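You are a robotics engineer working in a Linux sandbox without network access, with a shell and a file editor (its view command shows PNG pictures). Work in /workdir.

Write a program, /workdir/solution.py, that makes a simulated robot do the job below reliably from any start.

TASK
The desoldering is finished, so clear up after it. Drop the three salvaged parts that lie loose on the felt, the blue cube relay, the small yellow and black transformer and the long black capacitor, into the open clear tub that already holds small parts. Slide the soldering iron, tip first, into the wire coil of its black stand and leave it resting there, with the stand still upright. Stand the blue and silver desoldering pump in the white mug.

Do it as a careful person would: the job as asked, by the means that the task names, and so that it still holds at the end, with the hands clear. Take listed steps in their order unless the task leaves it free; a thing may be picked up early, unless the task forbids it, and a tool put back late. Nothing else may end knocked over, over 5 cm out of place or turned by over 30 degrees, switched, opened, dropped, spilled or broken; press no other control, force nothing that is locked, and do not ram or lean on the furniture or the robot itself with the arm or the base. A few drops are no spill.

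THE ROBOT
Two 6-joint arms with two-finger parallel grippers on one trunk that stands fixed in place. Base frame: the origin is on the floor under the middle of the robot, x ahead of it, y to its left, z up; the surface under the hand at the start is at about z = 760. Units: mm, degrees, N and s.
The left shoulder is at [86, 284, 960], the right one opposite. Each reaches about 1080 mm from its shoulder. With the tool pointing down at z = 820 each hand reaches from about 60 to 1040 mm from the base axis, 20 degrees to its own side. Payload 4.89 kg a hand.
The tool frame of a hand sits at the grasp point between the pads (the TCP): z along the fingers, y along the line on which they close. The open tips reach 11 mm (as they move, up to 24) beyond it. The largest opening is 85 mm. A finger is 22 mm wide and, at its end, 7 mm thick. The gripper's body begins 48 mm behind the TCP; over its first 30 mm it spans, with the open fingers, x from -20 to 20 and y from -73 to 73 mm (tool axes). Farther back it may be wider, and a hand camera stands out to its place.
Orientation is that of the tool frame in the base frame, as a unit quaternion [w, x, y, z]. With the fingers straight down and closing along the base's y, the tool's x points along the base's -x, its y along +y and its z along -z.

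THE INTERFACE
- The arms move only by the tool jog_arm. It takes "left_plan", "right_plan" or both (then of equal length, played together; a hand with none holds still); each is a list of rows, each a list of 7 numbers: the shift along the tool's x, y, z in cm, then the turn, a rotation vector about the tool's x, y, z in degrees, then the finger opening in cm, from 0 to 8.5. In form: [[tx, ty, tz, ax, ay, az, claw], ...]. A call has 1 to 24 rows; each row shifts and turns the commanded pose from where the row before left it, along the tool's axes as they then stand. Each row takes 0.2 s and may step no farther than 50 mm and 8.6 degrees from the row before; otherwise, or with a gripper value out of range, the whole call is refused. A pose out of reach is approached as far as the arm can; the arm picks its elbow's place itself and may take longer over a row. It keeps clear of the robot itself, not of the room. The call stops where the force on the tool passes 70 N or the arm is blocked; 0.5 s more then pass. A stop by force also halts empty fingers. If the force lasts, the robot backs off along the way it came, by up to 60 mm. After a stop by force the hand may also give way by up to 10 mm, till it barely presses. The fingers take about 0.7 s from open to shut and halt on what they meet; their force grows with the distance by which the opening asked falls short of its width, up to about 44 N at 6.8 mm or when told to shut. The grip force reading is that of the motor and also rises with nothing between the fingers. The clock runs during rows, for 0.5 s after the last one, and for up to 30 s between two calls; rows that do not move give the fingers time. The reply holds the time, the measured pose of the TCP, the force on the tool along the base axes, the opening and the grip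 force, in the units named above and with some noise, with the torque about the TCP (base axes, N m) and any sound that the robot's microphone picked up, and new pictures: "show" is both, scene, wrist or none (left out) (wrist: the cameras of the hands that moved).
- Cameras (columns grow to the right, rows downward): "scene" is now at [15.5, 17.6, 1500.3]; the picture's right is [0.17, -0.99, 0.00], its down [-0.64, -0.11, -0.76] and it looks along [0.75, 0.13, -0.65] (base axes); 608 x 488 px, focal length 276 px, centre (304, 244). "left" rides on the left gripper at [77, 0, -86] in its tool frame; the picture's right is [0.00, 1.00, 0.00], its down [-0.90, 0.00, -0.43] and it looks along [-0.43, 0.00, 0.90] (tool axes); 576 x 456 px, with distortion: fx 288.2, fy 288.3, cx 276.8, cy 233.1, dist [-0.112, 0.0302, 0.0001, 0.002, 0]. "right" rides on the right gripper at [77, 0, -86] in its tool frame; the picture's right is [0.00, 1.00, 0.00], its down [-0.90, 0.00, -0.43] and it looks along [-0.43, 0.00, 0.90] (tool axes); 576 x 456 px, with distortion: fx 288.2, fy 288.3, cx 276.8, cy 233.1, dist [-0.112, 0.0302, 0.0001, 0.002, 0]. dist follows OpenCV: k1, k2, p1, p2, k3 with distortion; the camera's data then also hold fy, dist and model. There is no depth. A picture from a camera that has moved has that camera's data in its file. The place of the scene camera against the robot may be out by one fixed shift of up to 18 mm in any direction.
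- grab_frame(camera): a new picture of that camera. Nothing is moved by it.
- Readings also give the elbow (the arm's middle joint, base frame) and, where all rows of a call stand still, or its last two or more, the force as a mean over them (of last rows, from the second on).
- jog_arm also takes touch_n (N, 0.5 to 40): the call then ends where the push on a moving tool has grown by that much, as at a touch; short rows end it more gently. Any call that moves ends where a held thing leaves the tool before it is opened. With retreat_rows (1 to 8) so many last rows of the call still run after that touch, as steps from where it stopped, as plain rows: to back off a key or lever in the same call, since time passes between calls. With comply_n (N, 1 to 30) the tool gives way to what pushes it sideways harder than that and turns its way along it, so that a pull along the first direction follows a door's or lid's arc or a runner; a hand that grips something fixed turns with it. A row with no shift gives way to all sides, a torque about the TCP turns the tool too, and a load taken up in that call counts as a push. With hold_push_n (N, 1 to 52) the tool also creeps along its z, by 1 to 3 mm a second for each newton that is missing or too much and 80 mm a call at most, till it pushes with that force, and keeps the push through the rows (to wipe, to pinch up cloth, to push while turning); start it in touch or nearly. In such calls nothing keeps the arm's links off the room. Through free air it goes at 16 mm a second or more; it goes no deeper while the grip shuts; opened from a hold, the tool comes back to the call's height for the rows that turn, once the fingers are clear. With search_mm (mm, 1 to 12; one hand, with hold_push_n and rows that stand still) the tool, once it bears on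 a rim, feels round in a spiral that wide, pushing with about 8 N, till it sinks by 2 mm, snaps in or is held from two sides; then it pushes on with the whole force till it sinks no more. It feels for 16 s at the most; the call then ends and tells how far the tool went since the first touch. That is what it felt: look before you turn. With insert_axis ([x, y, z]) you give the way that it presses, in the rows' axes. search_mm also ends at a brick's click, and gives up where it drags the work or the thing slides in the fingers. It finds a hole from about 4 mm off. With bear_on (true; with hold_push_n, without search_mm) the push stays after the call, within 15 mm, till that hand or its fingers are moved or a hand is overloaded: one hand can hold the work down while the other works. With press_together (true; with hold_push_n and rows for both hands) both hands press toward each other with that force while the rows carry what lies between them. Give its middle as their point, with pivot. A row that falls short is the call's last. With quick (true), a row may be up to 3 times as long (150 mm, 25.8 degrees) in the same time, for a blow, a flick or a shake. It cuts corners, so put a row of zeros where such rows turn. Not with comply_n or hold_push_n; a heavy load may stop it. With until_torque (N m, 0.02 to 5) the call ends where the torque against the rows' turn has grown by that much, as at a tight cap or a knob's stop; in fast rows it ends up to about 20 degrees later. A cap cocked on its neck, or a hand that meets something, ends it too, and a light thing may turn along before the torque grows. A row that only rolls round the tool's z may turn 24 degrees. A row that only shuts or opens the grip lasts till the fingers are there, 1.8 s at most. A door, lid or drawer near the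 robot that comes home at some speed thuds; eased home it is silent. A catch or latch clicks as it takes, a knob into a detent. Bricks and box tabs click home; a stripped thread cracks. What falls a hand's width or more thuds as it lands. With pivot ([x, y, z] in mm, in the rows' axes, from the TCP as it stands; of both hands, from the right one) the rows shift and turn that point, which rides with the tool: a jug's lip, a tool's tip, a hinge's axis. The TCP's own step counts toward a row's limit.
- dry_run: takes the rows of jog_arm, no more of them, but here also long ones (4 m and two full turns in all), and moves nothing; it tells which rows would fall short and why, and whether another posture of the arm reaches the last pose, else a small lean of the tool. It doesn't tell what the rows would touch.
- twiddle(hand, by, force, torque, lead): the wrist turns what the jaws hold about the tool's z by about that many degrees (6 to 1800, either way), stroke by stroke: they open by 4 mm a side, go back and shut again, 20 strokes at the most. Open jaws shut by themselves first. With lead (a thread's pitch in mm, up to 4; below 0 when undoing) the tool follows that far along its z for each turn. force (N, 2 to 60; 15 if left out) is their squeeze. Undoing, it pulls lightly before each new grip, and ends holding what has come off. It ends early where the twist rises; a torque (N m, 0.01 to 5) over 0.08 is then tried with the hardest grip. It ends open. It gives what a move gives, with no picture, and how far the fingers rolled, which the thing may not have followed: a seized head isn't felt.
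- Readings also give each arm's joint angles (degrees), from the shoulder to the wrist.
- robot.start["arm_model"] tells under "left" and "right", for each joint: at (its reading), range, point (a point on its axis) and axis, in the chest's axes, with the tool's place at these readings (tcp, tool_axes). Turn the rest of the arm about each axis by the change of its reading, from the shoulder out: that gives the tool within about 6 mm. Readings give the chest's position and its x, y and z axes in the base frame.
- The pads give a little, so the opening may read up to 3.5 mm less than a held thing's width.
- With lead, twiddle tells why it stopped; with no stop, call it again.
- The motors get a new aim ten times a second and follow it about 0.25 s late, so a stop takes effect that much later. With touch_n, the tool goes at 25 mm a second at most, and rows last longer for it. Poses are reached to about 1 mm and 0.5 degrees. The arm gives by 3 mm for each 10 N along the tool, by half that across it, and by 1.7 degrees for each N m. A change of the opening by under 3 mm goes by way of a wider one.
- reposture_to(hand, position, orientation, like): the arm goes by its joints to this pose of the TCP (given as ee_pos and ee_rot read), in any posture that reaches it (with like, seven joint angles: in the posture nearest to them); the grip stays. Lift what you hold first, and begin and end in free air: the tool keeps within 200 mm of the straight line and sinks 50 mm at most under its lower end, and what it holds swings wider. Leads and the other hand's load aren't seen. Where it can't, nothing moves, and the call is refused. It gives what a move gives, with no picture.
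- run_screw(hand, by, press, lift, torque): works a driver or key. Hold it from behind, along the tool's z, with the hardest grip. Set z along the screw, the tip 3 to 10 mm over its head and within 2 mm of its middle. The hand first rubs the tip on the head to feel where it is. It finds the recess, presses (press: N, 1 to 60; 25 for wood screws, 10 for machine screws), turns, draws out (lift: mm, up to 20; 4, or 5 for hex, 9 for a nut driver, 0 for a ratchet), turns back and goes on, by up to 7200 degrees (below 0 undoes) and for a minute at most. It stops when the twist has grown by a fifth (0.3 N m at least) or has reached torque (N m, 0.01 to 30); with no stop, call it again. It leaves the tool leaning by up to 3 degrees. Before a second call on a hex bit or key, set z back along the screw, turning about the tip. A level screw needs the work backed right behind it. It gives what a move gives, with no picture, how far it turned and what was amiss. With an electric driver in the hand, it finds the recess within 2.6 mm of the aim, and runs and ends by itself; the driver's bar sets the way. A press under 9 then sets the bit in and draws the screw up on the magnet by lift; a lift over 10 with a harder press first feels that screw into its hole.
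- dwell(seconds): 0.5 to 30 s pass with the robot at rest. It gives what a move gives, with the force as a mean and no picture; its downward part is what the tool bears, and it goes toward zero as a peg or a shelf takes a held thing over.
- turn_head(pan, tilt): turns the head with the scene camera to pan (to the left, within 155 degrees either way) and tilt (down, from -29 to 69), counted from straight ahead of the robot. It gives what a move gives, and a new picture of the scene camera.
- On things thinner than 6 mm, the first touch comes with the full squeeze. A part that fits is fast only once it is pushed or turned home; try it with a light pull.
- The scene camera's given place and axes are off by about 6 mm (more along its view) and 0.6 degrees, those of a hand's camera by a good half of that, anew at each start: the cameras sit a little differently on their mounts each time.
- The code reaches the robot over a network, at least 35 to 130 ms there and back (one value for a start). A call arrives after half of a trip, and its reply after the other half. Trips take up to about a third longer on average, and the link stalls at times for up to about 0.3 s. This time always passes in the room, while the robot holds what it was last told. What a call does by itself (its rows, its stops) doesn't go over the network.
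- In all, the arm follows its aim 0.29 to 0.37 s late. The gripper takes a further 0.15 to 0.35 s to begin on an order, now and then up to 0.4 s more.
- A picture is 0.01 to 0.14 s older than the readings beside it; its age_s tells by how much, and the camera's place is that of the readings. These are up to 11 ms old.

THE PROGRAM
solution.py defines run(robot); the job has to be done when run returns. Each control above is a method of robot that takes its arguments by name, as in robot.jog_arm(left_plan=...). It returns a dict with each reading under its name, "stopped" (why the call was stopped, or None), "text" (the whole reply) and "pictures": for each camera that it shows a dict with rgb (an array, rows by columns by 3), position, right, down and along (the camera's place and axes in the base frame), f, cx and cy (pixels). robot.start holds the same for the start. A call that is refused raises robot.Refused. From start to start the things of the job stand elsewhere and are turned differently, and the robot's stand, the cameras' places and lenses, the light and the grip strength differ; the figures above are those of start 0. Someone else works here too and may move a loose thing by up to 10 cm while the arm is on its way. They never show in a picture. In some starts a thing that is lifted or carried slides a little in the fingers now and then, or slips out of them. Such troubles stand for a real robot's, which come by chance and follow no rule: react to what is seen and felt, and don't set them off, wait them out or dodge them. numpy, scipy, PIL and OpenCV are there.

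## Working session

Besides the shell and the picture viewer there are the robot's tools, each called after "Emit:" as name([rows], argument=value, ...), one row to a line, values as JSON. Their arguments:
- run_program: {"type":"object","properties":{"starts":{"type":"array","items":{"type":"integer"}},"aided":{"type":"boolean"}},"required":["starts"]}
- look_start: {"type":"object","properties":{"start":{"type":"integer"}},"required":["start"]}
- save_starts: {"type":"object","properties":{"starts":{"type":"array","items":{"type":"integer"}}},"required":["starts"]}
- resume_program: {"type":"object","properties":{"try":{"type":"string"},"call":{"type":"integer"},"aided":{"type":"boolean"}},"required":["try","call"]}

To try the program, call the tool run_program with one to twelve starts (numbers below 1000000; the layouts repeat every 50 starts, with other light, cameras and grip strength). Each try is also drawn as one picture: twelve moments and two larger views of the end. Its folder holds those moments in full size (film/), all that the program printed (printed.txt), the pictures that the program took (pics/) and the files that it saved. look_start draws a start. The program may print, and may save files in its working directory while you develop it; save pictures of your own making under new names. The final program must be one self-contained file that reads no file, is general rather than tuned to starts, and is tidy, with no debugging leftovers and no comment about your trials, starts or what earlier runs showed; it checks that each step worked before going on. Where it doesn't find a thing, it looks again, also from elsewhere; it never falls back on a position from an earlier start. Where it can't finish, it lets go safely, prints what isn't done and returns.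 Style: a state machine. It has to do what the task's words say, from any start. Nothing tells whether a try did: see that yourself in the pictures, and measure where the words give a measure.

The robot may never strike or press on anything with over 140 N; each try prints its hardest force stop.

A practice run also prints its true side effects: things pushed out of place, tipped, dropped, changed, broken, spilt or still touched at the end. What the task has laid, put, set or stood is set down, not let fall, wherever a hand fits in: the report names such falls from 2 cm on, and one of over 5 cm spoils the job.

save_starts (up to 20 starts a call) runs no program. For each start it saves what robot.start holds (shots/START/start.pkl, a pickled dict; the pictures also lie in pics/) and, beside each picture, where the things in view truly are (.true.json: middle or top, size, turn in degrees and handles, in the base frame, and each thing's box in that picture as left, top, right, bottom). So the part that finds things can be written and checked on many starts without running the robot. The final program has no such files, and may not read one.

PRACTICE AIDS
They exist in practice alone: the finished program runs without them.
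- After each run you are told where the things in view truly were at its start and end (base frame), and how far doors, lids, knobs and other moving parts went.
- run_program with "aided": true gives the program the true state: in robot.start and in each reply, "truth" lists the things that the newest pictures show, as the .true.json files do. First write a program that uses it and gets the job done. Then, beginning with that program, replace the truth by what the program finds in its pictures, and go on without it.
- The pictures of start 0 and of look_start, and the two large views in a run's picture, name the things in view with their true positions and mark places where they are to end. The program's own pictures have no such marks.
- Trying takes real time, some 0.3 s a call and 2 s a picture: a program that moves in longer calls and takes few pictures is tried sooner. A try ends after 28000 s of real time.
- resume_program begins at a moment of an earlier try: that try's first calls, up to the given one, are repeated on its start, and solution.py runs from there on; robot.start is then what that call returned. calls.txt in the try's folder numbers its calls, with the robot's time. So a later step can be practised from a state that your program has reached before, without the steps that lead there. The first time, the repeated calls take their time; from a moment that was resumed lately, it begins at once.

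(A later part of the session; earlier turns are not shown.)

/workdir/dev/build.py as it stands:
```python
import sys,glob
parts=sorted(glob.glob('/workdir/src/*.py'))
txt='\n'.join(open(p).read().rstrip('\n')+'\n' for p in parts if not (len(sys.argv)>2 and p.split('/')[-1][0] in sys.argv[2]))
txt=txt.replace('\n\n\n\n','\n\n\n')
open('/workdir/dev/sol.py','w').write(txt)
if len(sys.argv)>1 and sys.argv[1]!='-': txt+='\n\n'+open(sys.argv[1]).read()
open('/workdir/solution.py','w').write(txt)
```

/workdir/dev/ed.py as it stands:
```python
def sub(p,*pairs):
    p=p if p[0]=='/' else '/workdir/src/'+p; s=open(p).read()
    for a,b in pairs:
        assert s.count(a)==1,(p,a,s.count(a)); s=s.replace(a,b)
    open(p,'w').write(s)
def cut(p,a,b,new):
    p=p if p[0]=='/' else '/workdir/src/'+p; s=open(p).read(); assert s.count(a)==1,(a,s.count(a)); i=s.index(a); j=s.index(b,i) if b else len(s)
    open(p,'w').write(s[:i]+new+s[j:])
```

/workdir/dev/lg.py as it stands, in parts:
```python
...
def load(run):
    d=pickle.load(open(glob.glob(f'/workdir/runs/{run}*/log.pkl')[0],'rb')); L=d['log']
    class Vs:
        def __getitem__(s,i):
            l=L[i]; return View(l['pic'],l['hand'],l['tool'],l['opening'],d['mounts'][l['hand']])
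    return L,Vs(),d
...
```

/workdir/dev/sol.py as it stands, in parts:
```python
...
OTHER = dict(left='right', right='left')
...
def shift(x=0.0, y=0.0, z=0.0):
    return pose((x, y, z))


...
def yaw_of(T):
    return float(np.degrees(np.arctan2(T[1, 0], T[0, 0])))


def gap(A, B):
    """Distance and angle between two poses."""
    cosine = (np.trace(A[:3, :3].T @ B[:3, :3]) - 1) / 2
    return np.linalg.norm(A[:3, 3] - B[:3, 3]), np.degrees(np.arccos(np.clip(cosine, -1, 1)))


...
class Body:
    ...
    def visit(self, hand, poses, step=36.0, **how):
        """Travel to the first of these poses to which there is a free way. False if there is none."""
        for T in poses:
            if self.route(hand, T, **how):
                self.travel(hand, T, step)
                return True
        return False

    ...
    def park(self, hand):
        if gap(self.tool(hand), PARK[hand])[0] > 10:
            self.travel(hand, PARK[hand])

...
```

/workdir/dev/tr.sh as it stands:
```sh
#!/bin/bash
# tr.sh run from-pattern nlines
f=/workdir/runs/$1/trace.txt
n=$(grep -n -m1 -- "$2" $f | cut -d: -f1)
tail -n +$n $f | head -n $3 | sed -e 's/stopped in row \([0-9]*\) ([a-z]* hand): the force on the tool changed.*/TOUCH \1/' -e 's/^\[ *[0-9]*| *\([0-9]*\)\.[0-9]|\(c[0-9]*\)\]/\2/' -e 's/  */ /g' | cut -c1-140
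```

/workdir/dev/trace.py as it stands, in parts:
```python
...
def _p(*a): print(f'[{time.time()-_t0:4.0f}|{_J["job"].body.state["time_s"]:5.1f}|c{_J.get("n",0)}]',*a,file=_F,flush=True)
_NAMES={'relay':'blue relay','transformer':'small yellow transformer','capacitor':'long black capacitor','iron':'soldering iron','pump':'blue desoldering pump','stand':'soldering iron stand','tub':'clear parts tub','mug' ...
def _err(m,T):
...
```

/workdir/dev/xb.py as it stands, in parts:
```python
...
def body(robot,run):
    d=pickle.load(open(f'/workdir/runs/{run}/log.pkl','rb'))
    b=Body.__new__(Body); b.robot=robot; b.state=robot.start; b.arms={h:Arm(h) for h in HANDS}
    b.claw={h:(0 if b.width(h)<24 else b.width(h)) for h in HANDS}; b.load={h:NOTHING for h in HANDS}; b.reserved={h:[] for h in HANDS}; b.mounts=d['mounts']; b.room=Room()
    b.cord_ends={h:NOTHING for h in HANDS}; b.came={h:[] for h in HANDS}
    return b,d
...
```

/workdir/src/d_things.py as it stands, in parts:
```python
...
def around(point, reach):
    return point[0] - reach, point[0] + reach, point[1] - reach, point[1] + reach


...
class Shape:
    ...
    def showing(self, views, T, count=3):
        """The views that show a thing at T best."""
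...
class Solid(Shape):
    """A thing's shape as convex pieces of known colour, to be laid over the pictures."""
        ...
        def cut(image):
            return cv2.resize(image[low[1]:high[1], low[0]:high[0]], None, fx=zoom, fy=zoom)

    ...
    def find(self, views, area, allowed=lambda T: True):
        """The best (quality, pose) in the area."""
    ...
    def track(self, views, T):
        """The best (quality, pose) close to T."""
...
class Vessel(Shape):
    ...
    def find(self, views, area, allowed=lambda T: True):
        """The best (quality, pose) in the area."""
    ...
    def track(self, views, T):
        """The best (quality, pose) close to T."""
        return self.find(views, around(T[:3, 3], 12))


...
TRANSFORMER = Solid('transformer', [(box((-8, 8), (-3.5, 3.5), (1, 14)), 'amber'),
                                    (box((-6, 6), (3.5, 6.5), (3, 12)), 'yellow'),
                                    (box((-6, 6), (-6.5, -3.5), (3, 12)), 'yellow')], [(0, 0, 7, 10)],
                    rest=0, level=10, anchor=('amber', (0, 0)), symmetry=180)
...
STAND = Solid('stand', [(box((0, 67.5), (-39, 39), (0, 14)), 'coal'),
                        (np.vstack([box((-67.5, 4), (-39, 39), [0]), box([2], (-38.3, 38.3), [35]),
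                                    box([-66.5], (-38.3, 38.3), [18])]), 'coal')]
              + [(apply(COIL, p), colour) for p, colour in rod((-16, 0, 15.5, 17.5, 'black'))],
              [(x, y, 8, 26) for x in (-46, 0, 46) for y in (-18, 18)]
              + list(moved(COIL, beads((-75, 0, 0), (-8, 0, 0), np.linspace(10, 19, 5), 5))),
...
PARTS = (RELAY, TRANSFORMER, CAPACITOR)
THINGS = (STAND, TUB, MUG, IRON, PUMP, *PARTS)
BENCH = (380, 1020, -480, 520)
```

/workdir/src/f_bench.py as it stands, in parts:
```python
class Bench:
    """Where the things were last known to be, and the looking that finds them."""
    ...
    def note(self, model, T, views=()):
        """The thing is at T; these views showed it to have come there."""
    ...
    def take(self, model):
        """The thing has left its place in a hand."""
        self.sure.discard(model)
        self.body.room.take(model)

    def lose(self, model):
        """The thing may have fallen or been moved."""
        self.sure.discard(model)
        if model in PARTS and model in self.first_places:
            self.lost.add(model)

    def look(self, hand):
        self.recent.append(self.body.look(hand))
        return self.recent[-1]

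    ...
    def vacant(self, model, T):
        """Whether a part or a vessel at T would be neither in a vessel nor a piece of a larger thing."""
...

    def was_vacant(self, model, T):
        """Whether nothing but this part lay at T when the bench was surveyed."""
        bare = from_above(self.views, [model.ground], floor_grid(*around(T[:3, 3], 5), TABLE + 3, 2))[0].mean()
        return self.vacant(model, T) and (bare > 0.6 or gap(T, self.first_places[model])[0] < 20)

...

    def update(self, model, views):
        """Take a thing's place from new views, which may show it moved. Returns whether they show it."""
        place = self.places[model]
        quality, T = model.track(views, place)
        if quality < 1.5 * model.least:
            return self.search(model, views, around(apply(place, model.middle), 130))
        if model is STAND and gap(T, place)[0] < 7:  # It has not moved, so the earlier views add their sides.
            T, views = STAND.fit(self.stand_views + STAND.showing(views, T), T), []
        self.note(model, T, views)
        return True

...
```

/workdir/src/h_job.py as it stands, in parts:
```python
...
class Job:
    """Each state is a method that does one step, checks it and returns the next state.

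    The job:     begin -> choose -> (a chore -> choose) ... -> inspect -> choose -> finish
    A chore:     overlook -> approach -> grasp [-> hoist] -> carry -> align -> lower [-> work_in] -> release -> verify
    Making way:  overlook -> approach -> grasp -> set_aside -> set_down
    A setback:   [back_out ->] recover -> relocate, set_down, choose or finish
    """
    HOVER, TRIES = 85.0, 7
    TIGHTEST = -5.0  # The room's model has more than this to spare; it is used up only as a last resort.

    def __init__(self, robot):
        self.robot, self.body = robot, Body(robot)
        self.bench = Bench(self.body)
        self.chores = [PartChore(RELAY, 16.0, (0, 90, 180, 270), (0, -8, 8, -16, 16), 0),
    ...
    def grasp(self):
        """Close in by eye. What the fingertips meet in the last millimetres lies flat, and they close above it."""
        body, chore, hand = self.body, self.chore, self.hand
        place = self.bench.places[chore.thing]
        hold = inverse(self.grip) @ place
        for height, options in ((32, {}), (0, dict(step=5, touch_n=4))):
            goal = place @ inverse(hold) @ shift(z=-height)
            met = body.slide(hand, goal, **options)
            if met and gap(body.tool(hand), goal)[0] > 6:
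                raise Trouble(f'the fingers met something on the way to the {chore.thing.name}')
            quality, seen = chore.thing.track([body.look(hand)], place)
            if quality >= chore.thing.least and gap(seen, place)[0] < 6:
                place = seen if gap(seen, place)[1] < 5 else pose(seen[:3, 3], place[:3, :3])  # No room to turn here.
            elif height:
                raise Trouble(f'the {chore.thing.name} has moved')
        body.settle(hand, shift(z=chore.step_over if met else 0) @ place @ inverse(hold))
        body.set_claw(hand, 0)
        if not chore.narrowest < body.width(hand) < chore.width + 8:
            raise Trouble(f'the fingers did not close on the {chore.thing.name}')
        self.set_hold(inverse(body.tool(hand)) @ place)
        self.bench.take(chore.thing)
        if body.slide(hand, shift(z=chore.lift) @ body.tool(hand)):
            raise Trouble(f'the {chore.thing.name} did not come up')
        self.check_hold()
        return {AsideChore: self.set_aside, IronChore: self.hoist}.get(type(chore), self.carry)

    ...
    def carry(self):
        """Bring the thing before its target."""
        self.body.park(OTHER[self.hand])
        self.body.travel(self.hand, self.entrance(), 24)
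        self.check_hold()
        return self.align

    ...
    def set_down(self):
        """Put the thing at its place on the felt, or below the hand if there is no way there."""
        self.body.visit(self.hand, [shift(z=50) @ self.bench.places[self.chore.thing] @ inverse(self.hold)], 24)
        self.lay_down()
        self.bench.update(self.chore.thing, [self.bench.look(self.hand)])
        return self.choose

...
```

```bash
cd /workdir && dev/tr.sh 048_start255 "HOIST" 300 | grep -v "set_claw\|0.00 None\|gaze.*False" | cut -c1-130 | awk 'NR<32 || NR>62' | head -70
```

```text
c130 HOIST iron
c132 soar [ 550.3 -261.9 1200.4] from [ 550.4 -263.9 899. ]
c135 soar [ 869. -148.1 1138.2] from [ 867.9 -146.3 1008.4]
c135 CARRY iron
c137 carry seat [ 817.6 -120.4 935.9] z [ 4.4 1.5 -8.9]
c137 ALIGN iron
c138 gaze left True [ 82.8 228.6 210.7]
c140 measure_hold tip [123.1 0. 73. ] axis [-22.3] err [-0.7 0.3 -2. -0.4] tilt 48
c140 track stand 0.84 err [-0.6 0.2 1.6] tilt 0
c140 MOVED stand [52.3 19.5] err [-0.6 0.2 1.6] tilt 0
c140 stand at err [-0.6 0.2 1.6] tilt 0
c140 !! Trouble('the iron is not in line with the stand')
c140 RECOVER iron
c140 RELOCATE iron
c142 gaze left True [ -1.8 50.8 394.1]
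c143 find stand 0.90 [ 789.3 -67.4 -120.6] err [-1.1 -0.4 0.4] tilt 0
c143 CARRY iron
c147 carry seat [ 864.5 -106.5 937.3] z [ 5.6 0.8 -8.3]
c147 ALIGN iron
c148 gaze left True [ 30.8 217.1 244.4]
c150 measure_hold tip [123.4 0. 72.2] axis [-22.] err [-1.2 1. -1.6 -0.3] tilt 55
c150 track stand 0.84 err [-1.9 -0.5 0.9] tilt 0
c150 stand at err [-1.3 -0.3 0.7] tilt 0
c151 LOWER iron
c152 jog right [ 877.2 -111.8 956.3] F [ 0. 0.7 -0.8] w 18.4 
c154 measure_hold tip [122.8 0. 71.6] axis [-22.] err [-0.7 0.7 -1.3 -0.1] tilt 55
c154 track stand 0.84 err [-0.4 -0.3 0.7] tilt 0
c154 stand at err [-0.6 -0.3 0.7] tilt 0
c156 jog right [ 872.4 -109.1 947.8] F [-0.6 0.4 -0.9] w 18.4 
c157 jog right [ 864.5 -105.9 933.9] F [ 0.3 0.1 -0.1] w 18.4 TOUCH 15
c157 touch at [70.2 -0.5 -1.2]
c193 find mug 0.51 [932. 94. 0.] err [-2.1 0.3 -0. ] tilt 0
c193 CARRY pump
c201 carry seat [942.3 111.1 949.7] z [ 4.3 7.5 -5. ]
c201 ALIGN pump
c204 gaze left True [-193.8 11.3 163.4]
c204 !! Trouble('the pump is not in line with the mug')
c204 RECOVER pump
c204 RELOCATE pump
c205 gaze left True [-137.2 17.1 300.1]
c206 find mug 0.52 [932. 94. 0.] err [-2.1 0.3 -0. ] tilt 0
c206 CARRY pump
c214 carry seat [942.3 111.1 949.7] z [ 4.3 7.5 -5. ]
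c214 ALIGN pump
c218 gaze left True [-199. 10.8 167.7]
c218 !! Trouble('the pump is not in line with the mug')
c218 RECOVER pump
c218 RELOCATE pump
c219 gaze left True [-133.6 17.9 296.6]
c220 find mug 0.51 [932. 94. 0.] err [-2.1 0.3 -0. ] tilt 0
c220 CARRY pump
c228 carry seat [942.3 111.1 949.7] z [ 4.3 7.5 -5. ]
c228 ALIGN pump
c232 gaze left True [-197.3 12.9 167.7]
c232 !! Trouble('the pump is not in line with the mug')
c232 RECOVER pump
c232 SET_DOWN pump
c233 jog right [944.6 111.6 997.4] F [ 0.6 -0.9 0.2] w 21.2 
c234 jog right [945.2 112.5 951.7] F [ 0.6 -0.7 0.2] w 21.2 TOUCH 14
c237 track pump 0.53 err [-1.5 -1. 2.7 0.8] tilt 79
c237 RELOCATE pump
c243 gaze right True [-70.2 -63.4 316.9]
c244 find mug 0.50 [932. 94. 0.] err [-2.1 0.3 -0. ] tilt 0
c245 gaze right True [-69.9 -61.8 317.9]
c246 find mug 0.63 [933. 94. 0.] err [-1.1 0.3 -0. ] tilt 0
c246 fit_free pump 0.91 moved [3.6 1.3] elev 59 err [ -1. -0.4 -10.5 -4.1] tilt 79
c246 resting True
c246 INSPECT pump
c247 gaze right True [-44.9 22.3 396.3]
c248 track stand 0.83 err [ 0.1 -0.9 -0.1] tilt 0
```

```bash
cd /workdir && dev/tr.sh 048_start258 "DROP.*242" 600 | grep -v "set_claw\|0.00 None\|gaze\|find tub\|find mug\|find stand\|track stand" | cut -c1-110 | uniq | awk '!(/find/ && c[$3 int($5)]++>3)' | head -120
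```

```text
c109 DROP [618. 242.6 898.2]
c110 jog right [618. 242.7 898. ] F [-1.2 -0.1 -0.4] w 25.6 heard: thud
c111 RECOVER transformer
c113 RELOCATE transformer
c116 find transformer 0.17 [566.2 300.4 118.1] err [-35.8 121.4 -38.9] tilt 180
c118 find transformer 0.21 [565.7 300. 115.8] err [-36.3 121. -41.2] tilt 180
c118 find transformer 0.06 [602.7 179.1 150. ] err [ 0.7 0.1 -7. ] tilt 180
c121 find transformer 0.20 [564.7 301. 134.5] err [-37.3 122. -22.5] tilt 180
c155 !! Trouble('the transformer was not found')
c155 RECOVER transformer
c156 RELOCATE transformer
c196 !! Trouble('the transformer was not found')
c196 RECOVER transformer
c197 RELOCATE transformer
c201 OVERLOOK transformer
c201 best_grip right [586.1 192. 786.5] yaw -38 pitch 48 roll 0
c203 APPROACH transformer
c203 best_grip right [586.1 192. 786.5] yaw -38 pitch 48 roll 0
c208 track transformer 0.01 err [ 0.2 0.1 -15.4] tilt 180
c208 !! Trouble('the transformer is no longer there')
c208 RECOVER transformer
c210 RELOCATE transformer
c217 OVERLOOK transformer
c217 best_grip right [585.2 184.6 787.8] yaw -20 pitch 40 roll 0
c219 APPROACH transformer
c219 best_grip right [585.2 184.6 787.8] yaw -20 pitch 40 roll 0
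c223 track transformer 0.00 err [ 1.2 -1.2 -18.7] tilt 180
c223 !! Trouble('the transformer is no longer there')
c223 RECOVER transformer
c224 RELOCATE transformer
c262 OVERLOOK transformer
c262 best_grip right [ 882.5 -250.5 786.5] yaw -89 pitch 0 roll 0
c264 APPROACH transformer
c264 best_grip right [ 882.5 -250.5 786.5] yaw -89 pitch 0 roll 0
c268 track transformer 0.49 err [ 282.2 -429.8 -67.2] tilt 180
c268 best_grip right [ 884.2 -250.8 786.5] yaw -90 pitch 0 roll 0
c269 GRASP transformer
c271 track transformer 0.52 err [ 282.4 -430.4 -67.2] tilt 180
c272 jog right [ 884.8 -251.4 785.7] F [-1.2 -0.1 0. ] w 30.7 
c273 track transformer 0.42 err [ 282.4 -430.4 -62.5] tilt 180
c276 !! Trouble('the transformer is not in the hand')
c276 RECOVER transformer
c277 RELOCATE transformer
c316 !! Trouble('the transformer was not found')
c316 RECOVER transformer
c317 OVERLOOK capacitor
c317 best_grip right [470.6 169.2 786.5] yaw -3 pitch 0 roll 0
c319 APPROACH capacitor
c319 best_grip right [470.6 169.2 786.5] yaw 177 pitch 0 roll 0
c323 track capacitor 0.77 err [ 0.8 0.2 -1.1] tilt 90
c323 find capacitor 0.77 [470.1 170.2 0. ] err [0.1 0.2 0. ] tilt 90
c323 best_grip right [470.1 170.2 786.5] yaw 180 pitch 0 roll 0
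c324 GRASP capacitor
c326 track capacitor 0.77 err [0.6 0.2 1.1] tilt 90
c327 jog right [470.5 169.8 787.1] F [ 0.2 -0.1 0. ] w 28.3 
c328 track capacitor 0.84 err [0.5 0.4 0. ] tilt 90
c333 DROP [601.7 259.2 896.4]
c334 jog right [601.6 259.3 896.2] F [-0.8 1. 0.3] w 26.0 heard: thud
c335 RECOVER capacitor
c336 RELOCATE capacitor
c340 find capacitor 0.76 [603. 233.3 49.8] err [ 0. 0.3 -3.2] tilt 90
c340 OVERLOOK capacitor
c340 best_grip right [586. 227.2 787.8] yaw 20 pitch 40 roll 0
c342 APPROACH capacitor
c342 best_grip right [586. 227.2 787.8] yaw 20 pitch 40 roll 0
c347 track capacitor 0.86 err [-0.2 -0.5 0.2] tilt 90
c347 best_grip right [586.1 225.4 787.8] yaw 23 pitch 40 roll 0
c348 GRASP capacitor
c350 track capacitor 0.88 err [-0.2 -0.2 1.3] tilt 90
c351 jog right [586.5 225.5 788. ] F [ 0.3 0.8 -0.4] w 28.2 
c352 track capacitor 0.90 err [-0.2 -1. 1.3] tilt 90
c355 CARRY capacitor
c359 carry seat [667.2 298.1 814.1] z [ 1. 1.8 -9.8]
c359 ALIGN capacitor
c361 LOWER capacitor
c362 jog right [665.7 296.2 826.8] F [ 0.1 -0.8 0.3] w 12.1 
c363 jog right [666.6 298.4 814.4] F [ 0.4 -1. 0.1] w 12.1 
c363 RELEASE capacitor
c365 VERIFY capacitor
c366 find capacitor 0.30 [570.5 295.5 133.9] err [-99.5 -5.5 57.9] tilt 113
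c366 find capacitor 0.27 [749.1 316.8 67. ] err [79.1 15.8 -9. ] tilt 113
c366 resting False
c371 resting False
c374 resting False
c377 resting False
c383 resting False
c385 resting False
c388 resting False
c388 !! Trouble('the capacitor is not seen in the tub')
c388 RECOVER capacitor
c389 RELOCATE capacitor
c394 OVERLOOK capacitor
c394 best_grip right [592.3 180.1 788.6] yaw -8 pitch 32 roll 0
c396 APPROACH capacitor
c396 best_grip right [592.3 180.1 788.6] yaw -8 pitch 32 roll 0
c401 track capacitor 0.46 err [ -66.9 -122.6 82. ] tilt 113
c401 best_grip right [592.1 177.7 788.6] yaw -2 pitch 32 roll 0
c402 GRASP capacitor
c404 track capacitor 0.47 err [ -63.8 -123.8 83.1] tilt 113
c404 !! Trouble('the capacitor has moved')
c404 RECOVER capacitor
c406 RELOCATE capacitor
c410 OVERLOOK capacitor
c410 best_grip right [588.1 186.1 787.8] yaw -27 pitch 40 roll 0
c412 APPROACH capacitor
c412 best_grip right [588.1 186.1 787.8] yaw -27 pitch 40 roll 0
c415 track capacitor 0.48 err [ -66.5 -123.1 83.1] tilt 113
c415 best_grip right [585. 185. 786.6] yaw -21 pitch 48 roll 0
c416 GRASP capacitor
c418 track capacitor 0.54 err [ -62.8 -124.2 84.2] tilt 113
c419 jog right [586.9 184.5 786.6] F [ 0. 0. -0.3] w 28.7 
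c420 track capacitor 0.61 err [ -63.9 -123.9 82.5] tilt 113
c423 CARRY capacitor
c427 carry seat [667. 298.4 816.9] z [ 1.6 1.3 -9.8]
c427 ALIGN capacitor
c429 LOWER capacitor
c430 jog right [666.3 298.5 830.2] F [ 0.6 0.4 -0.1] w 13.2 
c431 jog right [667.3 298.6 821.3] F [ 0.1 -0.4 1.1] w 13.2 TOUCH 11
c431 RELEASE capacitor
c433 VERIFY capacitor
```

```bash
cd /workdir && python - <<'E'
import sys; sys.path.insert(0,'dev')
from ed import *
sub('d_things.py',
("""THINGS = (STAND""","""# A part that has fallen may lie on any side, so that only its size tells.
FALLEN = {part: Solid(part.name, [(part.corners, 'any')], part.balls, part.rest, part.level, ('any', (0, 0)),
                      part.symmetry, least=0.5) for part in PARTS}
THINGS = (STAND"""))
cut('f_bench.py',"    def was_vacant(","    def update(",'''    def likenesses(self, model):
        return [model, FALLEN[model]] if model in self.lost else [model]

    def was_vacant(self, model, T):
        """Whether nothing but this part lay at T when the bench was surveyed."""
        covered = FALLEN[model].quality(model.showing(self.views, T), T, alone=False)
        return self.vacant(model, T) and (covered < 0.3 or gap(T, self.first_places[model])[0] < 20)

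    def search(self, model, views, area, strictness=1.0):
        """Find a thing in an area (x0, x1, y0, y1). Returns whether the views show it there."""
        self.sure.discard(model)
        for likeness, allowed in zip(self.likenesses(model), (self.vacant, self.was_vacant)):
            quality, T = likeness.find(views, area, lambda T: allowed(model, T)) if views else (0.0, None)
            if quality >= likeness.least * (strictness if likeness is model else 1):
                self.note(model, T, views)
                return True
        return False

    def nearby(self, model, view, place):
        """Where a view shows a thing that has hardly moved from a place, or None."""
        for likeness in self.likenesses(model):
            quality, T = likeness.track([view], place)
            if quality >= likeness.least and gap(T, place)[0] < 6:
                return T
        return None

''')
sub('f_bench.py',
("""        self.sure.discard(model)
        self.body.room.take(model)
""","""        self.sure.discard(model)
        self.lost.discard(model)
        self.body.room.take(model)
"""))
sub('h_job.py',
("""            quality, seen = chore.thing.track([body.look(hand)], place)
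            if quality >= chore.thing.least and gap(seen, place)[0] < 6:
""","""            seen = self.bench.nearby(chore.thing, body.look(hand), place)
            if seen is not None:
"""))
E
python dev/build.py && cd dev && cat > t41.py <<'E'
from lg import *
import types
for run,name,m,calls in (('047_start258','small yellow transformer',TRANSFORMER,None),('048_start258','small yellow transformer',TRANSFORMER,None)):
    L,V,d=load(run)
    B=Bench(types.SimpleNamespace(room=types.SimpleNamespace(put=lambda *a:None)))
    B.views=[V[i] for i,l in enumerate(L) if l['tag']=='begin']
    for x in THINGS: B.search(x,B.views,BENCH)
    B.lose(m); print(run,len(B.views))
    R=[i for i,l in enumerate(L) if l['tag']=='relocate' and l['chore']=='transformer']
    t=[t for t in L[R[0]]['truth'] if t['name']==name]; print([(x['centre'],x['yaw'],x['tilt']) for x in t])
    for k in (1,2,3,6):
        q,T=FALLEN[m].find([V[i] for i in R[:k]],around((620,242),200),lambda T:B.was_vacant(m,T)); print(k,round(q,2),T is not None and np.r_[T[:2,3],yaw_of(T)])
    for p in PARTS:
        for k in (6,20):
            vs=[V[i] for i in R[k:k+8]]
            for area in ((380,1020,-480,100),(640,1020,100,520)):
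                q,T=FALLEN[p].find(vs,area,lambda T:B.was_vacant(p,T)); print(p.name,'sweep',round(q,2),T is not None and np.r_[T[:2,3],yaw_of(T)])
E
time python t41.py
```

```text
047_start258 12
[([576.0, 298.0, 770.0], -169.0, 90)]
1 0.21 [575.  300.   -1.9]
2 0.24 [575.2 300.2   3.7]
3 0.27 [575.8 298.9   3.7]
6 0.29 [575.9 298.5   4.9]
relay sweep 0.0 False
relay sweep 0.23 [740.4 175.5 -22.9]
relay sweep 0.0 False
relay sweep 0.18 [720.2 114.2  25.8]
transformer sweep 0.0 False
transformer sweep 0.3 [763.5 159.  120. ]
transformer sweep 0.0 False
transformer sweep 0.04 [746.5 434.   67.5]
capacitor sweep 0.0 False
capacitor sweep 0.31 [763.  159.  110.9]
capacitor sweep 0.0 False
capacitor sweep 0.11 [739.5 288.   45.2]
048_start258 12
[([602.0, 179.0, 767.0], 157.0, 180)]
1 0.65 [602.2 177.8 174.8]
2 0.67 [602.  179.  162.7]
3 0.63 [602.  179.  153.8]
6 0.64 [602.2 179.2 139.7]
relay sweep 0.0 False
relay sweep 0.02 [861.4 284.6  50.4]
relay sweep 0.0 False
relay sweep 0.21 [720.5 113.9  24.6]
transformer sweep 0.0 False
transformer sweep 0.3 [ 761.6  145.5 -132.9]
transformer sweep 0.0 False
transformer sweep 0.2 [723.8 115.2  26.5]
capacitor sweep 0.0 False
capacitor sweep 0.16 [637.  354.   32.3]
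capacitor sweep 0.0 False
capacitor sweep 0.0 False
real	0m57.704s
user	0m57.013s
sys	0m1.963s
```

```bash
cd /workdir && python - <<'E'
import sys; sys.path.insert(0,'dev')
from ed import *
sub('h_job.py',
("""        self.body.visit(self.hand, [shift(z=50)""","""        self.body.park(OTHER[self.hand])
        self.body.visit(self.hand, [shift(z=50)"""))
E
python dev/build.py dev/trace.py
```

```text
(no output)
```

Emit:
run_program(starts=[258,255,307,309,311,316,322,326], aided=true)

```text
start 258: the program ran to its end; ended at 476 s after 207 calls; force stops 0; side effects: iron is still touched; picture: runs/049_start258/film.png
truly, at the start (base frame, mm): small yellow transformer middle [570.0, 180.0, 768.0], turned -90.0 degrees; clear parts tub middle [672.0, 308.0, 788.0], turned 34.0 degrees; blue relay middle [505.0, 320.0, 767.0], turned 58.0 degrees; long black capacitor middle [470.0, 170.0, 766.0], turned -90.0 degrees; soldering iron middle [517.0, -135.0, 771.0], turned 55.0 degrees; iron stand coil top [696.0, -27.0, 803.0], turned -117.0 degrees; blue desoldering pump middle [529.0, 71.0, 770.0], turned 0.0 degrees; mug middle [698.0, 161.0, 807.0], turned -40.0 degrees; soldering iron stand middle [699.0, -42.0, 818.0], turned -117.0 degrees; soldering iron heat dial middle [550.0, -88.0, 780.0], turned to 150.0 degrees (shut 0.0, open 250.0); desoldering pump release button middle [524.0, 71.0, 784.0], slid to -0.0 (shut 0.0, open 3.0); black speaker cabinet middle [611.0, 528.0, 945.0], turned -90.0 degrees; desoldering pump plunger middle [565.0, 71.0, 774.0], slid to 45.0 (shut 0.0, open 48.0); brass wool middle [715.0, -200.0, 781.0], slid to -0.0 (shut 0.0, open 14.0); soldering iron cord middle [563.0, -270.0, 766.0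]; brass wool tip cleaner middle [715.0, -200.0, 775.0], turned -90.0 degrees
truly, at the end (base frame, mm): small yellow transformer middle [672.0, 331.0, 775.0], turned -131.0 degrees; clear parts tub middle [672.0, 308.0, 788.0], turned 34.0 degrees; long black capacitor middle [673.0, 304.0, 777.0], turned -17.0 degrees; soldering iron middle [518.0, -136.0, 881.0], turned 55.0 degrees; iron stand coil top [696.0, -27.0, 803.0], turned -117.0 degrees; blue desoldering pump middle [529.0, 71.0, 770.0], turned 0.0 degrees; mug middle [698.0, 161.0, 807.0], turned -40.0 degrees; soldering iron stand middle [699.0, -42.0, 818.0], turned -117.0 degrees; soldering iron heat dial middle [550.0, -89.0, 890.0], turned to 150.0 degrees (shut 0.0, open 250.0); soldering iron cord middle [564.0, -271.0, 789.0]; desoldering pump release button middle [524.0, 71.0, 784.0], slid to -0.0 (shut 0.0, open 3.0); desoldering pump plunger middle [565.0, 71.0, 774.0], slid to 45.0 (shut 0.0, open 48.0); brass wool middle [715.0, -200.0, 781.0], slid to -0.0 (shut 0.0, open 14.0); brass wool tip cleaner middle [715.0, -200.0, 775.0], turned -90.0 degrees; repair note middle [400.0, -223.0, 693.0]; sealed fuse carton middle [412.0, -266.0, 670.0], turned -90.0 degrees
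truly, parts that move: soldering iron heat dial turns from 0 (shut) to 250 (open) degrees: 150 at the start, 150 to 150 on the way, 150 at the end; desoldering pump release button slides from 0 (shut) to 3 (open) mm: -0 at the start, -0 to -0 on the way, -0 at the end; desoldering pump plunger slides from 0 (shut) to 48 (open) mm: 45 at the start, 45 to 45 on the way, 45 at the end; brass wool slides from 0 (shut) to 14 (open) mm: -0 at the start, -0 to -0 on the way, -0 at the end; tweezers leg turns from 0 (shut) to 5 (open) degrees: -0 at the start, -0 to -0 on the way, -0 at the end
carry: the relay is not in the hand
carry: the transformer is not in the hand
carry: the capacitor is not in the hand

start 255: the program ran to its end; ended at 601 s after 264 calls; force stops 0; side effects: none; picture: runs/049_start255/film.png
truly, at the start (base frame, mm): small yellow transformer middle [620.0, 130.0, 768.0], turned -90.0 degrees; clear parts tub middle [731.0, 116.0, 788.0], turned -176.0 degrees; blue relay middle [575.0, -35.0, 767.0], turned 74.0 degrees; long black capacitor middle [520.0, 120.0, 766.0], turned -90.0 degrees; soldering iron middle [570.0, -268.0, 771.0], turned 163.0 degrees; iron stand coil top [746.0, -77.0, 803.0], turned -117.0 degrees; blue desoldering pump middle [579.0, 21.0, 770.0], turned -1.0 degrees; mug middle [917.0, 102.0, 807.0], turned 154.0 degrees; soldering iron stand middle [749.0, -92.0, 818.0], turned -117.0 degrees; soldering iron heat dial middle [516.0, -251.0, 780.0], turned to 150.0 degrees (shut 0.0, open 250.0); desoldering pump release button middle [574.0, 21.0, 784.0], slid to -0.0 (shut 0.0, open 3.0); desoldering pump plunger middle [615.0, 20.0, 774.0], slid to 45.0 (shut 0.0, open 48.0);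 black speaker cabinet middle [661.0, 478.0, 945.0], turned -90.0 degrees; brass wool middle [765.0, -250.0, 781.0], slid to -0.0 (shut 0.0, open 14.0); brass wool tip cleaner middle [765.0, -250.0, 775.0], turned -90.0 degrees; repair note middle [450.0, -273.0, 693.0]
truly, at the end (base frame, mm): small yellow transformer middle [730.0, 129.0, 771.0], turned -70.0 degrees; clear parts tub middle [731.0, 116.0, 788.0], turned -176.0 degrees; blue relay middle [748.0, 115.0, 775.0], turned -174.0 degrees; long black capacitor middle [723.0, 96.0, 777.0], turned 161.0 degrees; soldering iron middle [810.0, -110.0, 896.0], turned -27.0 degrees; iron stand coil top [745.0, -77.0, 803.0], turned -117.0 degrees; blue desoldering pump middle [584.0, 17.0, 770.0], turned -1.0 degrees; mug middle [917.0, 102.0, 807.0], turned 154.0 degrees; soldering iron stand middle [748.0, -92.0, 818.0], turned -117.0 degrees; black speaker cabinet middle [661.0, 478.0, 945.0], turned -90.0 degrees; penlight battery middle [500.0, -520.0, 767.0], turned -90.0 degrees
truly, parts that move: soldering iron heat dial turns from 0 (shut) to 250 (open) degrees: 150 at the start, 150 to 150 on the way, 150 at the end; desoldering pump release button slides from 0 (shut) to 3 (open) mm: -0 at the start, -0 to -0 on the way, -0 at the end; desoldering pump plunger slides from 0 (shut) to 48 (open) mm: 45 at the start, 45 to 45 on the way, 45 at the end; brass wool slides from 0 (shut) to 14 (open) mm: -0 at the start, -0 to -0 on the way, -0 at the end; tweezers leg turns from 0 (shut) to 5 (open) degrees: -0 at the start, -0 to -0 on the way, -0 at the end; left bench drawer slides from 0 (shut) to 320 (open) mm: 92 at the start, 92 to 92 on the way, 92 at the end
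align: the pump is not in line with the mug
align: the pump is not in line with the mug
align: the pump is not in line with the mug
align: the pump is not in line with the mug
align: the pump is not in line with the mug
align: the pump is not in line with the mug
align: the pump is not in line with the mug
Not done: the desoldering pump into the mug

start 307: the program ran to its end; ended at 435 s after 198 calls; force stops 0; side effects: none; picture: runs/049_start307/film.png
truly, at the start (base frame, mm): small yellow transformer middle [620.0, 180.0, 768.0], turned -90.0 degrees; clear parts tub middle [719.0, 270.0, 788.0], turned -173.0 degrees; blue relay middle [551.0, 355.0, 767.0], turned 177.0 degrees; long black capacitor middle [520.0, 170.0, 766.0], turned -90.0 degrees; soldering iron middle [581.0, -292.0, 771.0], turned 163.0 degrees; iron stand coil top [746.0, -27.0, 803.0], turned -117.0 degrees; blue desoldering pump middle [579.0, 71.0, 770.0], turned -1.0 degrees; mug middle [849.0, 140.0, 807.0], turned 9.0 degrees; soldering iron stand middle [749.0, -42.0, 818.0], turned -117.0 degrees; black speaker cabinet middle [661.0, 528.0, 945.0], turned -90.0 degrees; rosin lump middle [618.0, 300.0, 764.0], turned -90.0 degrees; desoldering pump release button middle [574.0, 71.0, 784.0], slid to -0.0 (shut 0.0, open 3.0); soldering iron heat dial middle [527.0, -275.0, 780.0], turned to 150.0 degrees (shut 0.0, open 250.0); desoldering pump plunger middle [615.0, 70.0, 774.0], slid to 45.0 (shut 0.0, open 48.0); pale yellow disc capacitor middle [699.0, 263.0, 776.0], turned -154.0 degrees; dark green capacitor middle [697.0, 248.0, 770.0], turned -173.0 degrees
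truly, at the end (base frame, mm): small yellow transformer middle [706.0, 294.0, 775.0], turned -46.0 degrees; clear parts tub middle [719.0, 270.0, 788.0], turned -173.0 degrees; blue relay middle [735.0, 279.0, 774.0], turned -154.0 degrees; long black capacitor middle [715.0, 265.0, 782.0], turned -12.0 degrees; soldering iron middle [813.0, -62.0, 894.0], turned -27.0 degrees; iron stand coil top [746.0, -27.0, 803.0], turned -117.0 degrees; blue desoldering pump middle [854.0, 131.0, 856.0], turned -16.0 degrees; mug middle [849.0, 140.0, 807.0], turned 9.0 degrees; soldering iron stand middle [749.0, -42.0, 818.0], turned -117.0 degrees; black speaker cabinet middle [661.0, 528.0, 945.0], turned -90.0 degrees; penlight battery middle [500.0, -470.0, 767.0], turned -90.0 degrees
truly, parts that move: desoldering pump release button slides from 0 (shut) to 3 (open) mm: -0 at the start, -0 to -0 on the way, -0 at the end; soldering iron heat dial turns from 0 (shut) to 250 (open) degrees: 150 at the start, 150 to 150 on the way, 150 at the end; desoldering pump plunger slides from 0 (shut) to 48 (open) mm: 45 at the start, 45 to 45 on the way, 45 at the end; brass wool slides from 0 (shut) to 14 (open) mm: -0 at the start, -0 to -0 on the way, -0 at the end; tweezers leg turns from 0 (shut) to 5 (open) degrees: -0 at the start, -0 to -0 on the way, -0 at the end; left bench drawer slides from 0 (shut) to 320 (open) mm: 92 at the start, 92 to 92 on the way, 92 at the end

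start 309: the program ran to its end; ended at 471 s after 216 calls; force stops 0; side effects: none; picture: runs/049_start309/film.png
truly, at the start (base frame, mm): small yellow transformer middle [570.0, 180.0, 768.0], turned -90.0 degrees; clear parts tub middle [689.0, 283.0, 788.0], turned 164.0 degrees; blue relay middle [551.0, 113.0, 767.0], turned -20.0 degrees; long black capacitor middle [470.0, 170.0, 766.0], turned -90.0 degrees; soldering iron middle [514.0, -269.0, 771.0], turned -4.0 degrees; iron stand coil top [696.0, -27.0, 803.0], turned -117.0 degrees; blue desoldering pump middle [529.0, 71.0, 770.0], turned -1.0 degrees; mug middle [728.0, 139.0, 807.0], turned -171.0 degrees; soldering iron stand middle [699.0, -42.0, 818.0], turned -117.0 degrees; black speaker cabinet middle [611.0, 528.0, 945.0], turned -90.0 degrees; rosin lump middle [568.0, 300.0, 764.0], turned -90.0 degrees; soldering iron heat dial middle [571.0, -273.0, 782.0], turned to 150.0 degrees (shut 0.0, open 250.0); desoldering pump release button middle [524.0, 71.0, 784.0], slid to -0.0 (shut 0.0, open 3.0); desoldering pump plunger middle [565.0, 70.0, 774.0], slid to 45.0 (shut 0.0, open 48.0); brass wool middle [715.0, -200.0, 781.0], slid to -0.0 (shut 0.0, open 14.0); brass wool tip cleaner middle [715.0, -200.0, 775.0], turned -90.0 degrees
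truly, at the end (base frame, mm): clear parts tub middle [689.0, 283.0, 788.0], turned 163.0 degrees; blue relay middle [699.0, 291.0, 771.0], turned 43.0 degrees; long black capacitor middle [672.0, 270.0, 775.0], turned -37.0 degrees; soldering iron middle [762.0, -61.0, 894.0], turned -27.0 degrees; iron stand coil top [695.0, -26.0, 803.0], turned -117.0 degrees; blue desoldering pump middle [768.0, 133.0, 856.0], turned -21.0 degrees; mug middle [728.0, 139.0, 807.0], turned -171.0 degrees; soldering iron stand middle [698.0, -42.0, 818.0], turned -117.0 degrees; black speaker cabinet middle [611.0, 528.0, 945.0], turned -90.0 degrees; penlight battery middle [450.0, -470.0, 767.0], turned -90.0 degrees; penlight battery middle [490.0, -470.0, 767.0], turned -82.0 degrees
truly, parts that move: soldering iron heat dial turns from 0 (shut) to 250 (open) degrees: 150 at the start, 150 to 150 on the way, 150 at the end; desoldering pump release button slides from 0 (shut) to 3 (open) mm: -0 at the start, -0 to -0 on the way, -0 at the end; desoldering pump plunger slides from 0 (shut) to 48 (open) mm: 45 at the start, 45 to 45 on the way, 45 at the end; brass wool slides from 0 (shut) to 14 (open) mm: -0 at the start, -0 to -0 on the way, -0 at the end; tweezers leg turns from 0 (shut) to 5 (open) degrees: -0 at the start, -0 to -0 on the way, -0 at the end; left bench drawer slides from 0 (shut) to 320 (open) mm: 92 at the start, 92 to 92 on the way, 92 at the end
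grasp: the iron did not come up

start 311: the program ran to its end; ended at 508 s after 244 calls; force stops 0; side effects: none; picture: runs/049_start311/film.png
truly, at the start (base frame, mm): small yellow transformer middle [620.0, 180.0, 768.0], turned -90.0 degrees; clear parts tub middle [710.0, 255.0, 788.0], turned -66.0 degrees; blue relay middle [467.0, 196.0, 767.0], turned -76.0 degrees; long black capacitor middle [520.0, 170.0, 766.0], turned -90.0 degrees; soldering iron middle [506.0, -267.0, 771.0], turned -69.0 degrees; iron stand coil top [746.0, -27.0, 803.0], turned -117.0 degrees; blue desoldering pump middle [579.0, 71.0, 770.0], turned -1.0 degrees; mug middle [899.0, 128.0, 807.0], turned 44.0 degrees; soldering iron stand middle [749.0, -42.0, 818.0], turned -117.0 degrees; black speaker cabinet middle [661.0, 528.0, 945.0], turned -90.0 degrees; rosin lump middle [618.0, 300.0, 764.0], turned -90.0 degrees; desoldering pump release button middle [574.0, 71.0, 784.0], slid to -0.0 (shut 0.0, open 3.0); soldering iron heat dial middle [527.0, -320.0, 780.0], turned to 150.0 degrees (shut 0.0, open 250.0); black transistor middle [699.0, 280.0, 766.0], turned -16.0 degrees; pale yellow disc capacitor middle [723.0, 238.0, 776.0], turned -47.0 degrees; desoldering pump plunger middle [615.0, 70.0, 774.0], slid to 45.0 (shut 0.0, open 48.0)
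truly, at the end (base frame, mm): small yellow transformer middle [708.0, 271.0, 773.0], turned -33.0 degrees; clear parts tub middle [710.0, 255.0, 788.0], turned -66.0 degrees; blue relay middle [738.0, 259.0, 771.0], turned -96.0 degrees; long black capacitor middle [703.0, 245.0, 775.0], turned -41.0 degrees; soldering iron middle [815.0, -61.0, 898.0], turned -29.0 degrees; iron stand coil top [746.0, -23.0, 803.0], turned -119.0 degrees; blue desoldering pump middle [914.0, 114.0, 869.0], turned -3.0 degrees; mug middle [899.0, 128.0, 807.0], turned 44.0 degrees; soldering iron stand middle [749.0, -38.0, 818.0], turned -119.0 degrees; black speaker cabinet middle [661.0, 528.0, 945.0], turned -90.0 degrees; penlight battery middle [500.0, -470.0, 767.0], turned -90.0 degrees; penlight battery middle [540.0, -470.0, 767.0], turned -82.0 degrees
truly, parts that move: desoldering pump release button slides from 0 (shut) to 3 (open) mm: -0 at the start, -0 to -0 on the way, -0 at the end; soldering iron heat dial turns from 0 (shut) to 250 (open) degrees: 150 at the start, 150 to 150 on the way, 150 at the end; desoldering pump plunger slides from 0 (shut) to 48 (open) mm: 45 at the start, 45 to 45 on the way, 45 at the end; brass wool slides from 0 (shut) to 14 (open) mm: -0 at the start, -0 to -0 on the way, -0 at the end; tweezers leg turns from 0 (shut) to 5 (open) degrees: -0 at the start, -0 to -0 on the way, -0 at the end; left bench drawer slides from 0 (shut) to 320 (open) mm: 92 at the start, 92 to 92 on the way, 92 at the end
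grasp: the pump did not come up

start 316: the program ran to its end; ended at 478 s after 202 calls; force stops 0; side effects: none; picture: runs/049_start316/film.png
truly, at the start (base frame, mm): small yellow transformer middle [620.0, 230.0, 768.0], turned -90.0 degrees; clear parts tub middle [746.0, 327.0, 788.0], turned 108.0 degrees; blue relay middle [707.0, 172.0, 767.0], turned 147.0 degrees; long black capacitor middle [520.0, 220.0, 766.0], turned -90.0 degrees; soldering iron middle [476.0, -76.0, 771.0], turned -101.0 degrees; iron stand coil top [746.0, 23.0, 803.0], turned -117.0 degrees; blue desoldering pump middle [579.0, 121.0, 770.0], turned -1.0 degrees; mug middle [882.0, 198.0, 807.0], turned 4.0 degrees; soldering iron stand middle [749.0, 8.0, 818.0], turned -117.0 degrees; rosin lump middle [618.0, 350.0, 764.0], turned -90.0 degrees; black speaker cabinet middle [661.0, 578.0, 945.0], turned -90.0 degrees; desoldering pump release button middle [574.0, 121.0, 784.0], slid to -0.0 (shut 0.0, open 3.0); desoldering pump plunger middle [615.0, 120.0, 774.0], slid to 45.0 (shut 0.0, open 48.0); soldering iron heat dial middle [465.0, -133.0, 780.0], turned to 150.0 degrees (shut 0.0, open 250.0); pale yellow disc capacitor middle [735.0, 346.0, 776.0], turned 127.0 degrees; black capacitor middle [737.0, 300.0, 770.0], turned -127.0 degrees
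truly, at the end (base frame, mm): small yellow transformer middle [755.0, 309.0, 772.0], turned 155.0 degrees; clear parts tub middle [747.0, 325.0, 788.0], turned 109.0 degrees; blue relay middle [759.0, 345.0, 773.0], turned 159.0 degrees; long black capacitor middle [752.0, 334.0, 783.0], turned -16.0 degrees; soldering iron middle [812.0, -10.0, 894.0], turned -27.0 degrees; iron stand coil top [744.0, 24.0, 803.0], turned -117.0 degrees; blue desoldering pump middle [876.0, 218.0, 856.0], turned 60.0 degrees; mug middle [882.0, 198.0, 807.0], turned 4.0 degrees; soldering iron stand middle [747.0, 9.0, 818.0], turned -117.0 degrees; black speaker cabinet middle [661.0, 578.0, 945.0], turned -90.0 degrees; penlight battery middle [500.0, -420.0, 767.0], turned -90.0 degrees; penlight battery middle [540.0, -420.0, 767.0], turned -82.0 degrees
truly, parts that move: desoldering pump release button slides from 0 (shut) to 3 (open) mm: -0 at the start, -0 to -0 on the way, -0 at the end; desoldering pump plunger slides from 0 (shut) to 48 (open) mm: 45 at the start, 45 to 45 on the way, 45 at the end; soldering iron heat dial turns from 0 (shut) to 250 (open) degrees: 150 at the start, 150 to 150 on the way, 150 at the end; brass wool slides from 0 (shut) to 14 (open) mm: -0 at the start, -0 to -0 on the way, -0 at the end; tweezers leg turns from 0 (shut) to 5 (open) degrees: -0 at the start, -0 to -0 on the way, -0 at the end; left bench drawer slides from 0 (shut) to 320 (open) mm: 92 at the start, 92 to 92 on the way, 92 at the end

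start 322: the program ran to its end; ended at 489 s after 225 calls; force stops 0; side effects: none; picture: runs/049_start322/film.png
truly, at the start (base frame, mm): small yellow transformer middle [620.0, 180.0, 768.0], turned -90.0 degrees; clear parts tub middle [719.0, 207.0, 788.0], turned -137.0 degrees; blue relay middle [483.0, 99.0, 767.0], turned -113.0 degrees; long black capacitor middle [520.0, 170.0, 766.0], turned -90.0 degrees; soldering iron middle [526.0, -131.0, 771.0], turned -87.0 degrees; iron stand coil top [746.0, -27.0, 803.0], turned -117.0 degrees; blue desoldering pump middle [579.0, 71.0, 770.0], turned -1.0 degrees; mug middle [910.0, 104.0, 807.0], turned 122.0 degrees; soldering iron stand middle [749.0, -42.0, 818.0], turned -117.0 degrees; soldering iron heat dial middle [528.0, -188.0, 780.0], turned to 150.0 degrees (shut 0.0, open 250.0); black speaker cabinet middle [661.0, 528.0, 945.0], turned -90.0 degrees; soldering iron cord middle [633.0, -330.0, 767.0]; brass wool middle [765.0, -200.0, 781.0], slid to -0.0 (shut 0.0, open 14.0); brass wool tip cleaner middle [765.0, -200.0, 775.0], turned -90.0 degrees; desoldering pump release button middle [574.0, 71.0, 784.0], slid to -0.0 (shut 0.0, open 3.0); rosin lump middle [618.0, 300.0, 764.0], turned -90.0 degrees
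truly, at the end (base frame, mm): clear parts tub middle [719.0, 207.0, 788.0], turned -137.0 degrees; blue relay middle [741.0, 207.0, 781.0], turned -83.0 degrees; long black capacitor middle [719.0, 207.0, 784.0], turned 155.0 degrees; soldering iron middle [814.0, -61.0, 894.0], turned -26.0 degrees; iron stand coil top [746.0, -27.0, 803.0], turned -117.0 degrees; blue desoldering pump middle [942.0, 85.0, 856.0], turned -6.0 degrees; mug middle [909.0, 104.0, 807.0], turned 122.0 degrees; soldering iron stand middle [750.0, -42.0, 818.0], turned -117.0 degrees; black speaker cabinet middle [661.0, 528.0, 945.0], turned -90.0 degrees; penlight battery middle [500.0, -470.0, 767.0], turned -90.0 degrees
truly, parts that move: soldering iron heat dial turns from 0 (shut) to 250 (open) degrees: 150 at the start, 150 to 150 on the way, 150 at the end; brass wool slides from 0 (shut) to 14 (open) mm: -0 at the start, -0 to -0 on the way, -0 at the end; desoldering pump release button slides from 0 (shut) to 3 (open) mm: -0 at the start, -0 to -0 on the way, -0 at the end; desoldering pump plunger slides from 0 (shut) to 48 (open) mm: 45 at the start, 45 to 45 on the way, 45 at the end; tweezers leg turns from 0 (shut) to 5 (open) degrees: -0 at the start, -0 to -0 on the way, -0 at the end; left bench drawer slides from 0 (shut) to 320 (open) mm: 92 at the start, 92 to 92 on the way, 92 at the end
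grasp: the fingers met something on the way to the relay

start 326: the program ran to its end; ended at 429 s after 197 calls; force stops 0; side effects: none; picture: runs/049_start326/film.png
truly, at the start (base frame, mm): small yellow transformer middle [570.0, 230.0, 768.0], turned -90.0 degrees; clear parts tub middle [654.0, 193.0, 788.0], turned 90.0 degrees; blue relay middle [479.0, 292.0, 767.0], turned -142.0 degrees; long black capacitor middle [470.0, 220.0, 766.0], turned -90.0 degrees; soldering iron middle [511.0, -185.0, 771.0], turned -89.0 degrees; iron stand coil top [696.0, 23.0, 803.0], turned -117.0 degrees; blue desoldering pump middle [529.0, 121.0, 770.0], turned -1.0 degrees; mug middle [822.0, 185.0, 807.0], turned -106.0 degrees; soldering iron stand middle [699.0, 8.0, 818.0], turned -117.0 degrees; black speaker cabinet middle [611.0, 578.0, 945.0], turned -90.0 degrees; soldering iron heat dial middle [511.0, -242.0, 780.0], turned to 150.0 degrees (shut 0.0, open 250.0); rosin lump middle [568.0, 350.0, 764.0], turned -90.0 degrees; brass wool middle [715.0, -150.0, 781.0], slid to -0.0 (shut 0.0, open 14.0); brass wool tip cleaner middle [715.0, -150.0, 775.0], turned -90.0 degrees; pale yellow disc capacitor middle [649.0, 214.0, 776.0], turned 109.0 degrees; dark green capacitor middle [635.0, 218.0, 770.0], turned 90.0 degrees
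truly, at the end (base frame, mm): small yellow transformer middle [646.0, 201.0, 784.0], turned -145.0 degrees; clear parts tub middle [654.0, 193.0, 788.0], turned 90.0 degrees; blue relay middle [666.0, 188.0, 774.0], turned 60.0 degrees; long black capacitor middle [653.0, 181.0, 784.0], turned 51.0 degrees; soldering iron middle [763.0, -12.0, 895.0], turned -30.0 degrees; iron stand coil top [695.0, 24.0, 803.0], turned -117.0 degrees; blue desoldering pump middle [851.0, 201.0, 856.0], turned -1.0 degrees; mug middle [822.0, 185.0, 807.0], turned -106.0 degrees; soldering iron stand middle [699.0, 8.0, 818.0], turned -117.0 degrees; black speaker cabinet middle [611.0, 578.0, 945.0], turned -90.0 degrees; penlight battery middle [450.0, -420.0, 767.0], turned -90.0 degrees; penlight battery middle [490.0, -420.0, 767.0], turned -82.0 degrees; cartridge fuse middle [479.0, -501.0, 763.0], turned -60.0 degrees
truly, parts that move: soldering iron heat dial turns from 0 (shut) to 250 (open) degrees: 150 at the start, 150 to 150 on the way, 150 at the end; brass wool slides from 0 (shut) to 14 (open) mm: -0 at the start, -0 to -0 on the way, -0 at the end; desoldering pump release button slides from 0 (shut) to 3 (open) mm: -0 at the start, -0 to -0 on the way, -0 at the end; desoldering pump plunger slides from 0 (shut) to 48 (open) mm: 45 at the start, 45 to 45 on the way, 45 at the end; tweezers leg turns from 0 (shut) to 5 (open) degrees: -0 at the start, -0 to -0 on the way, -0 at the end; left bench drawer slides from 0 (shut) to 320 (open) mm: 92 at the start, 92 to 92 on the way, 92 at the end
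```

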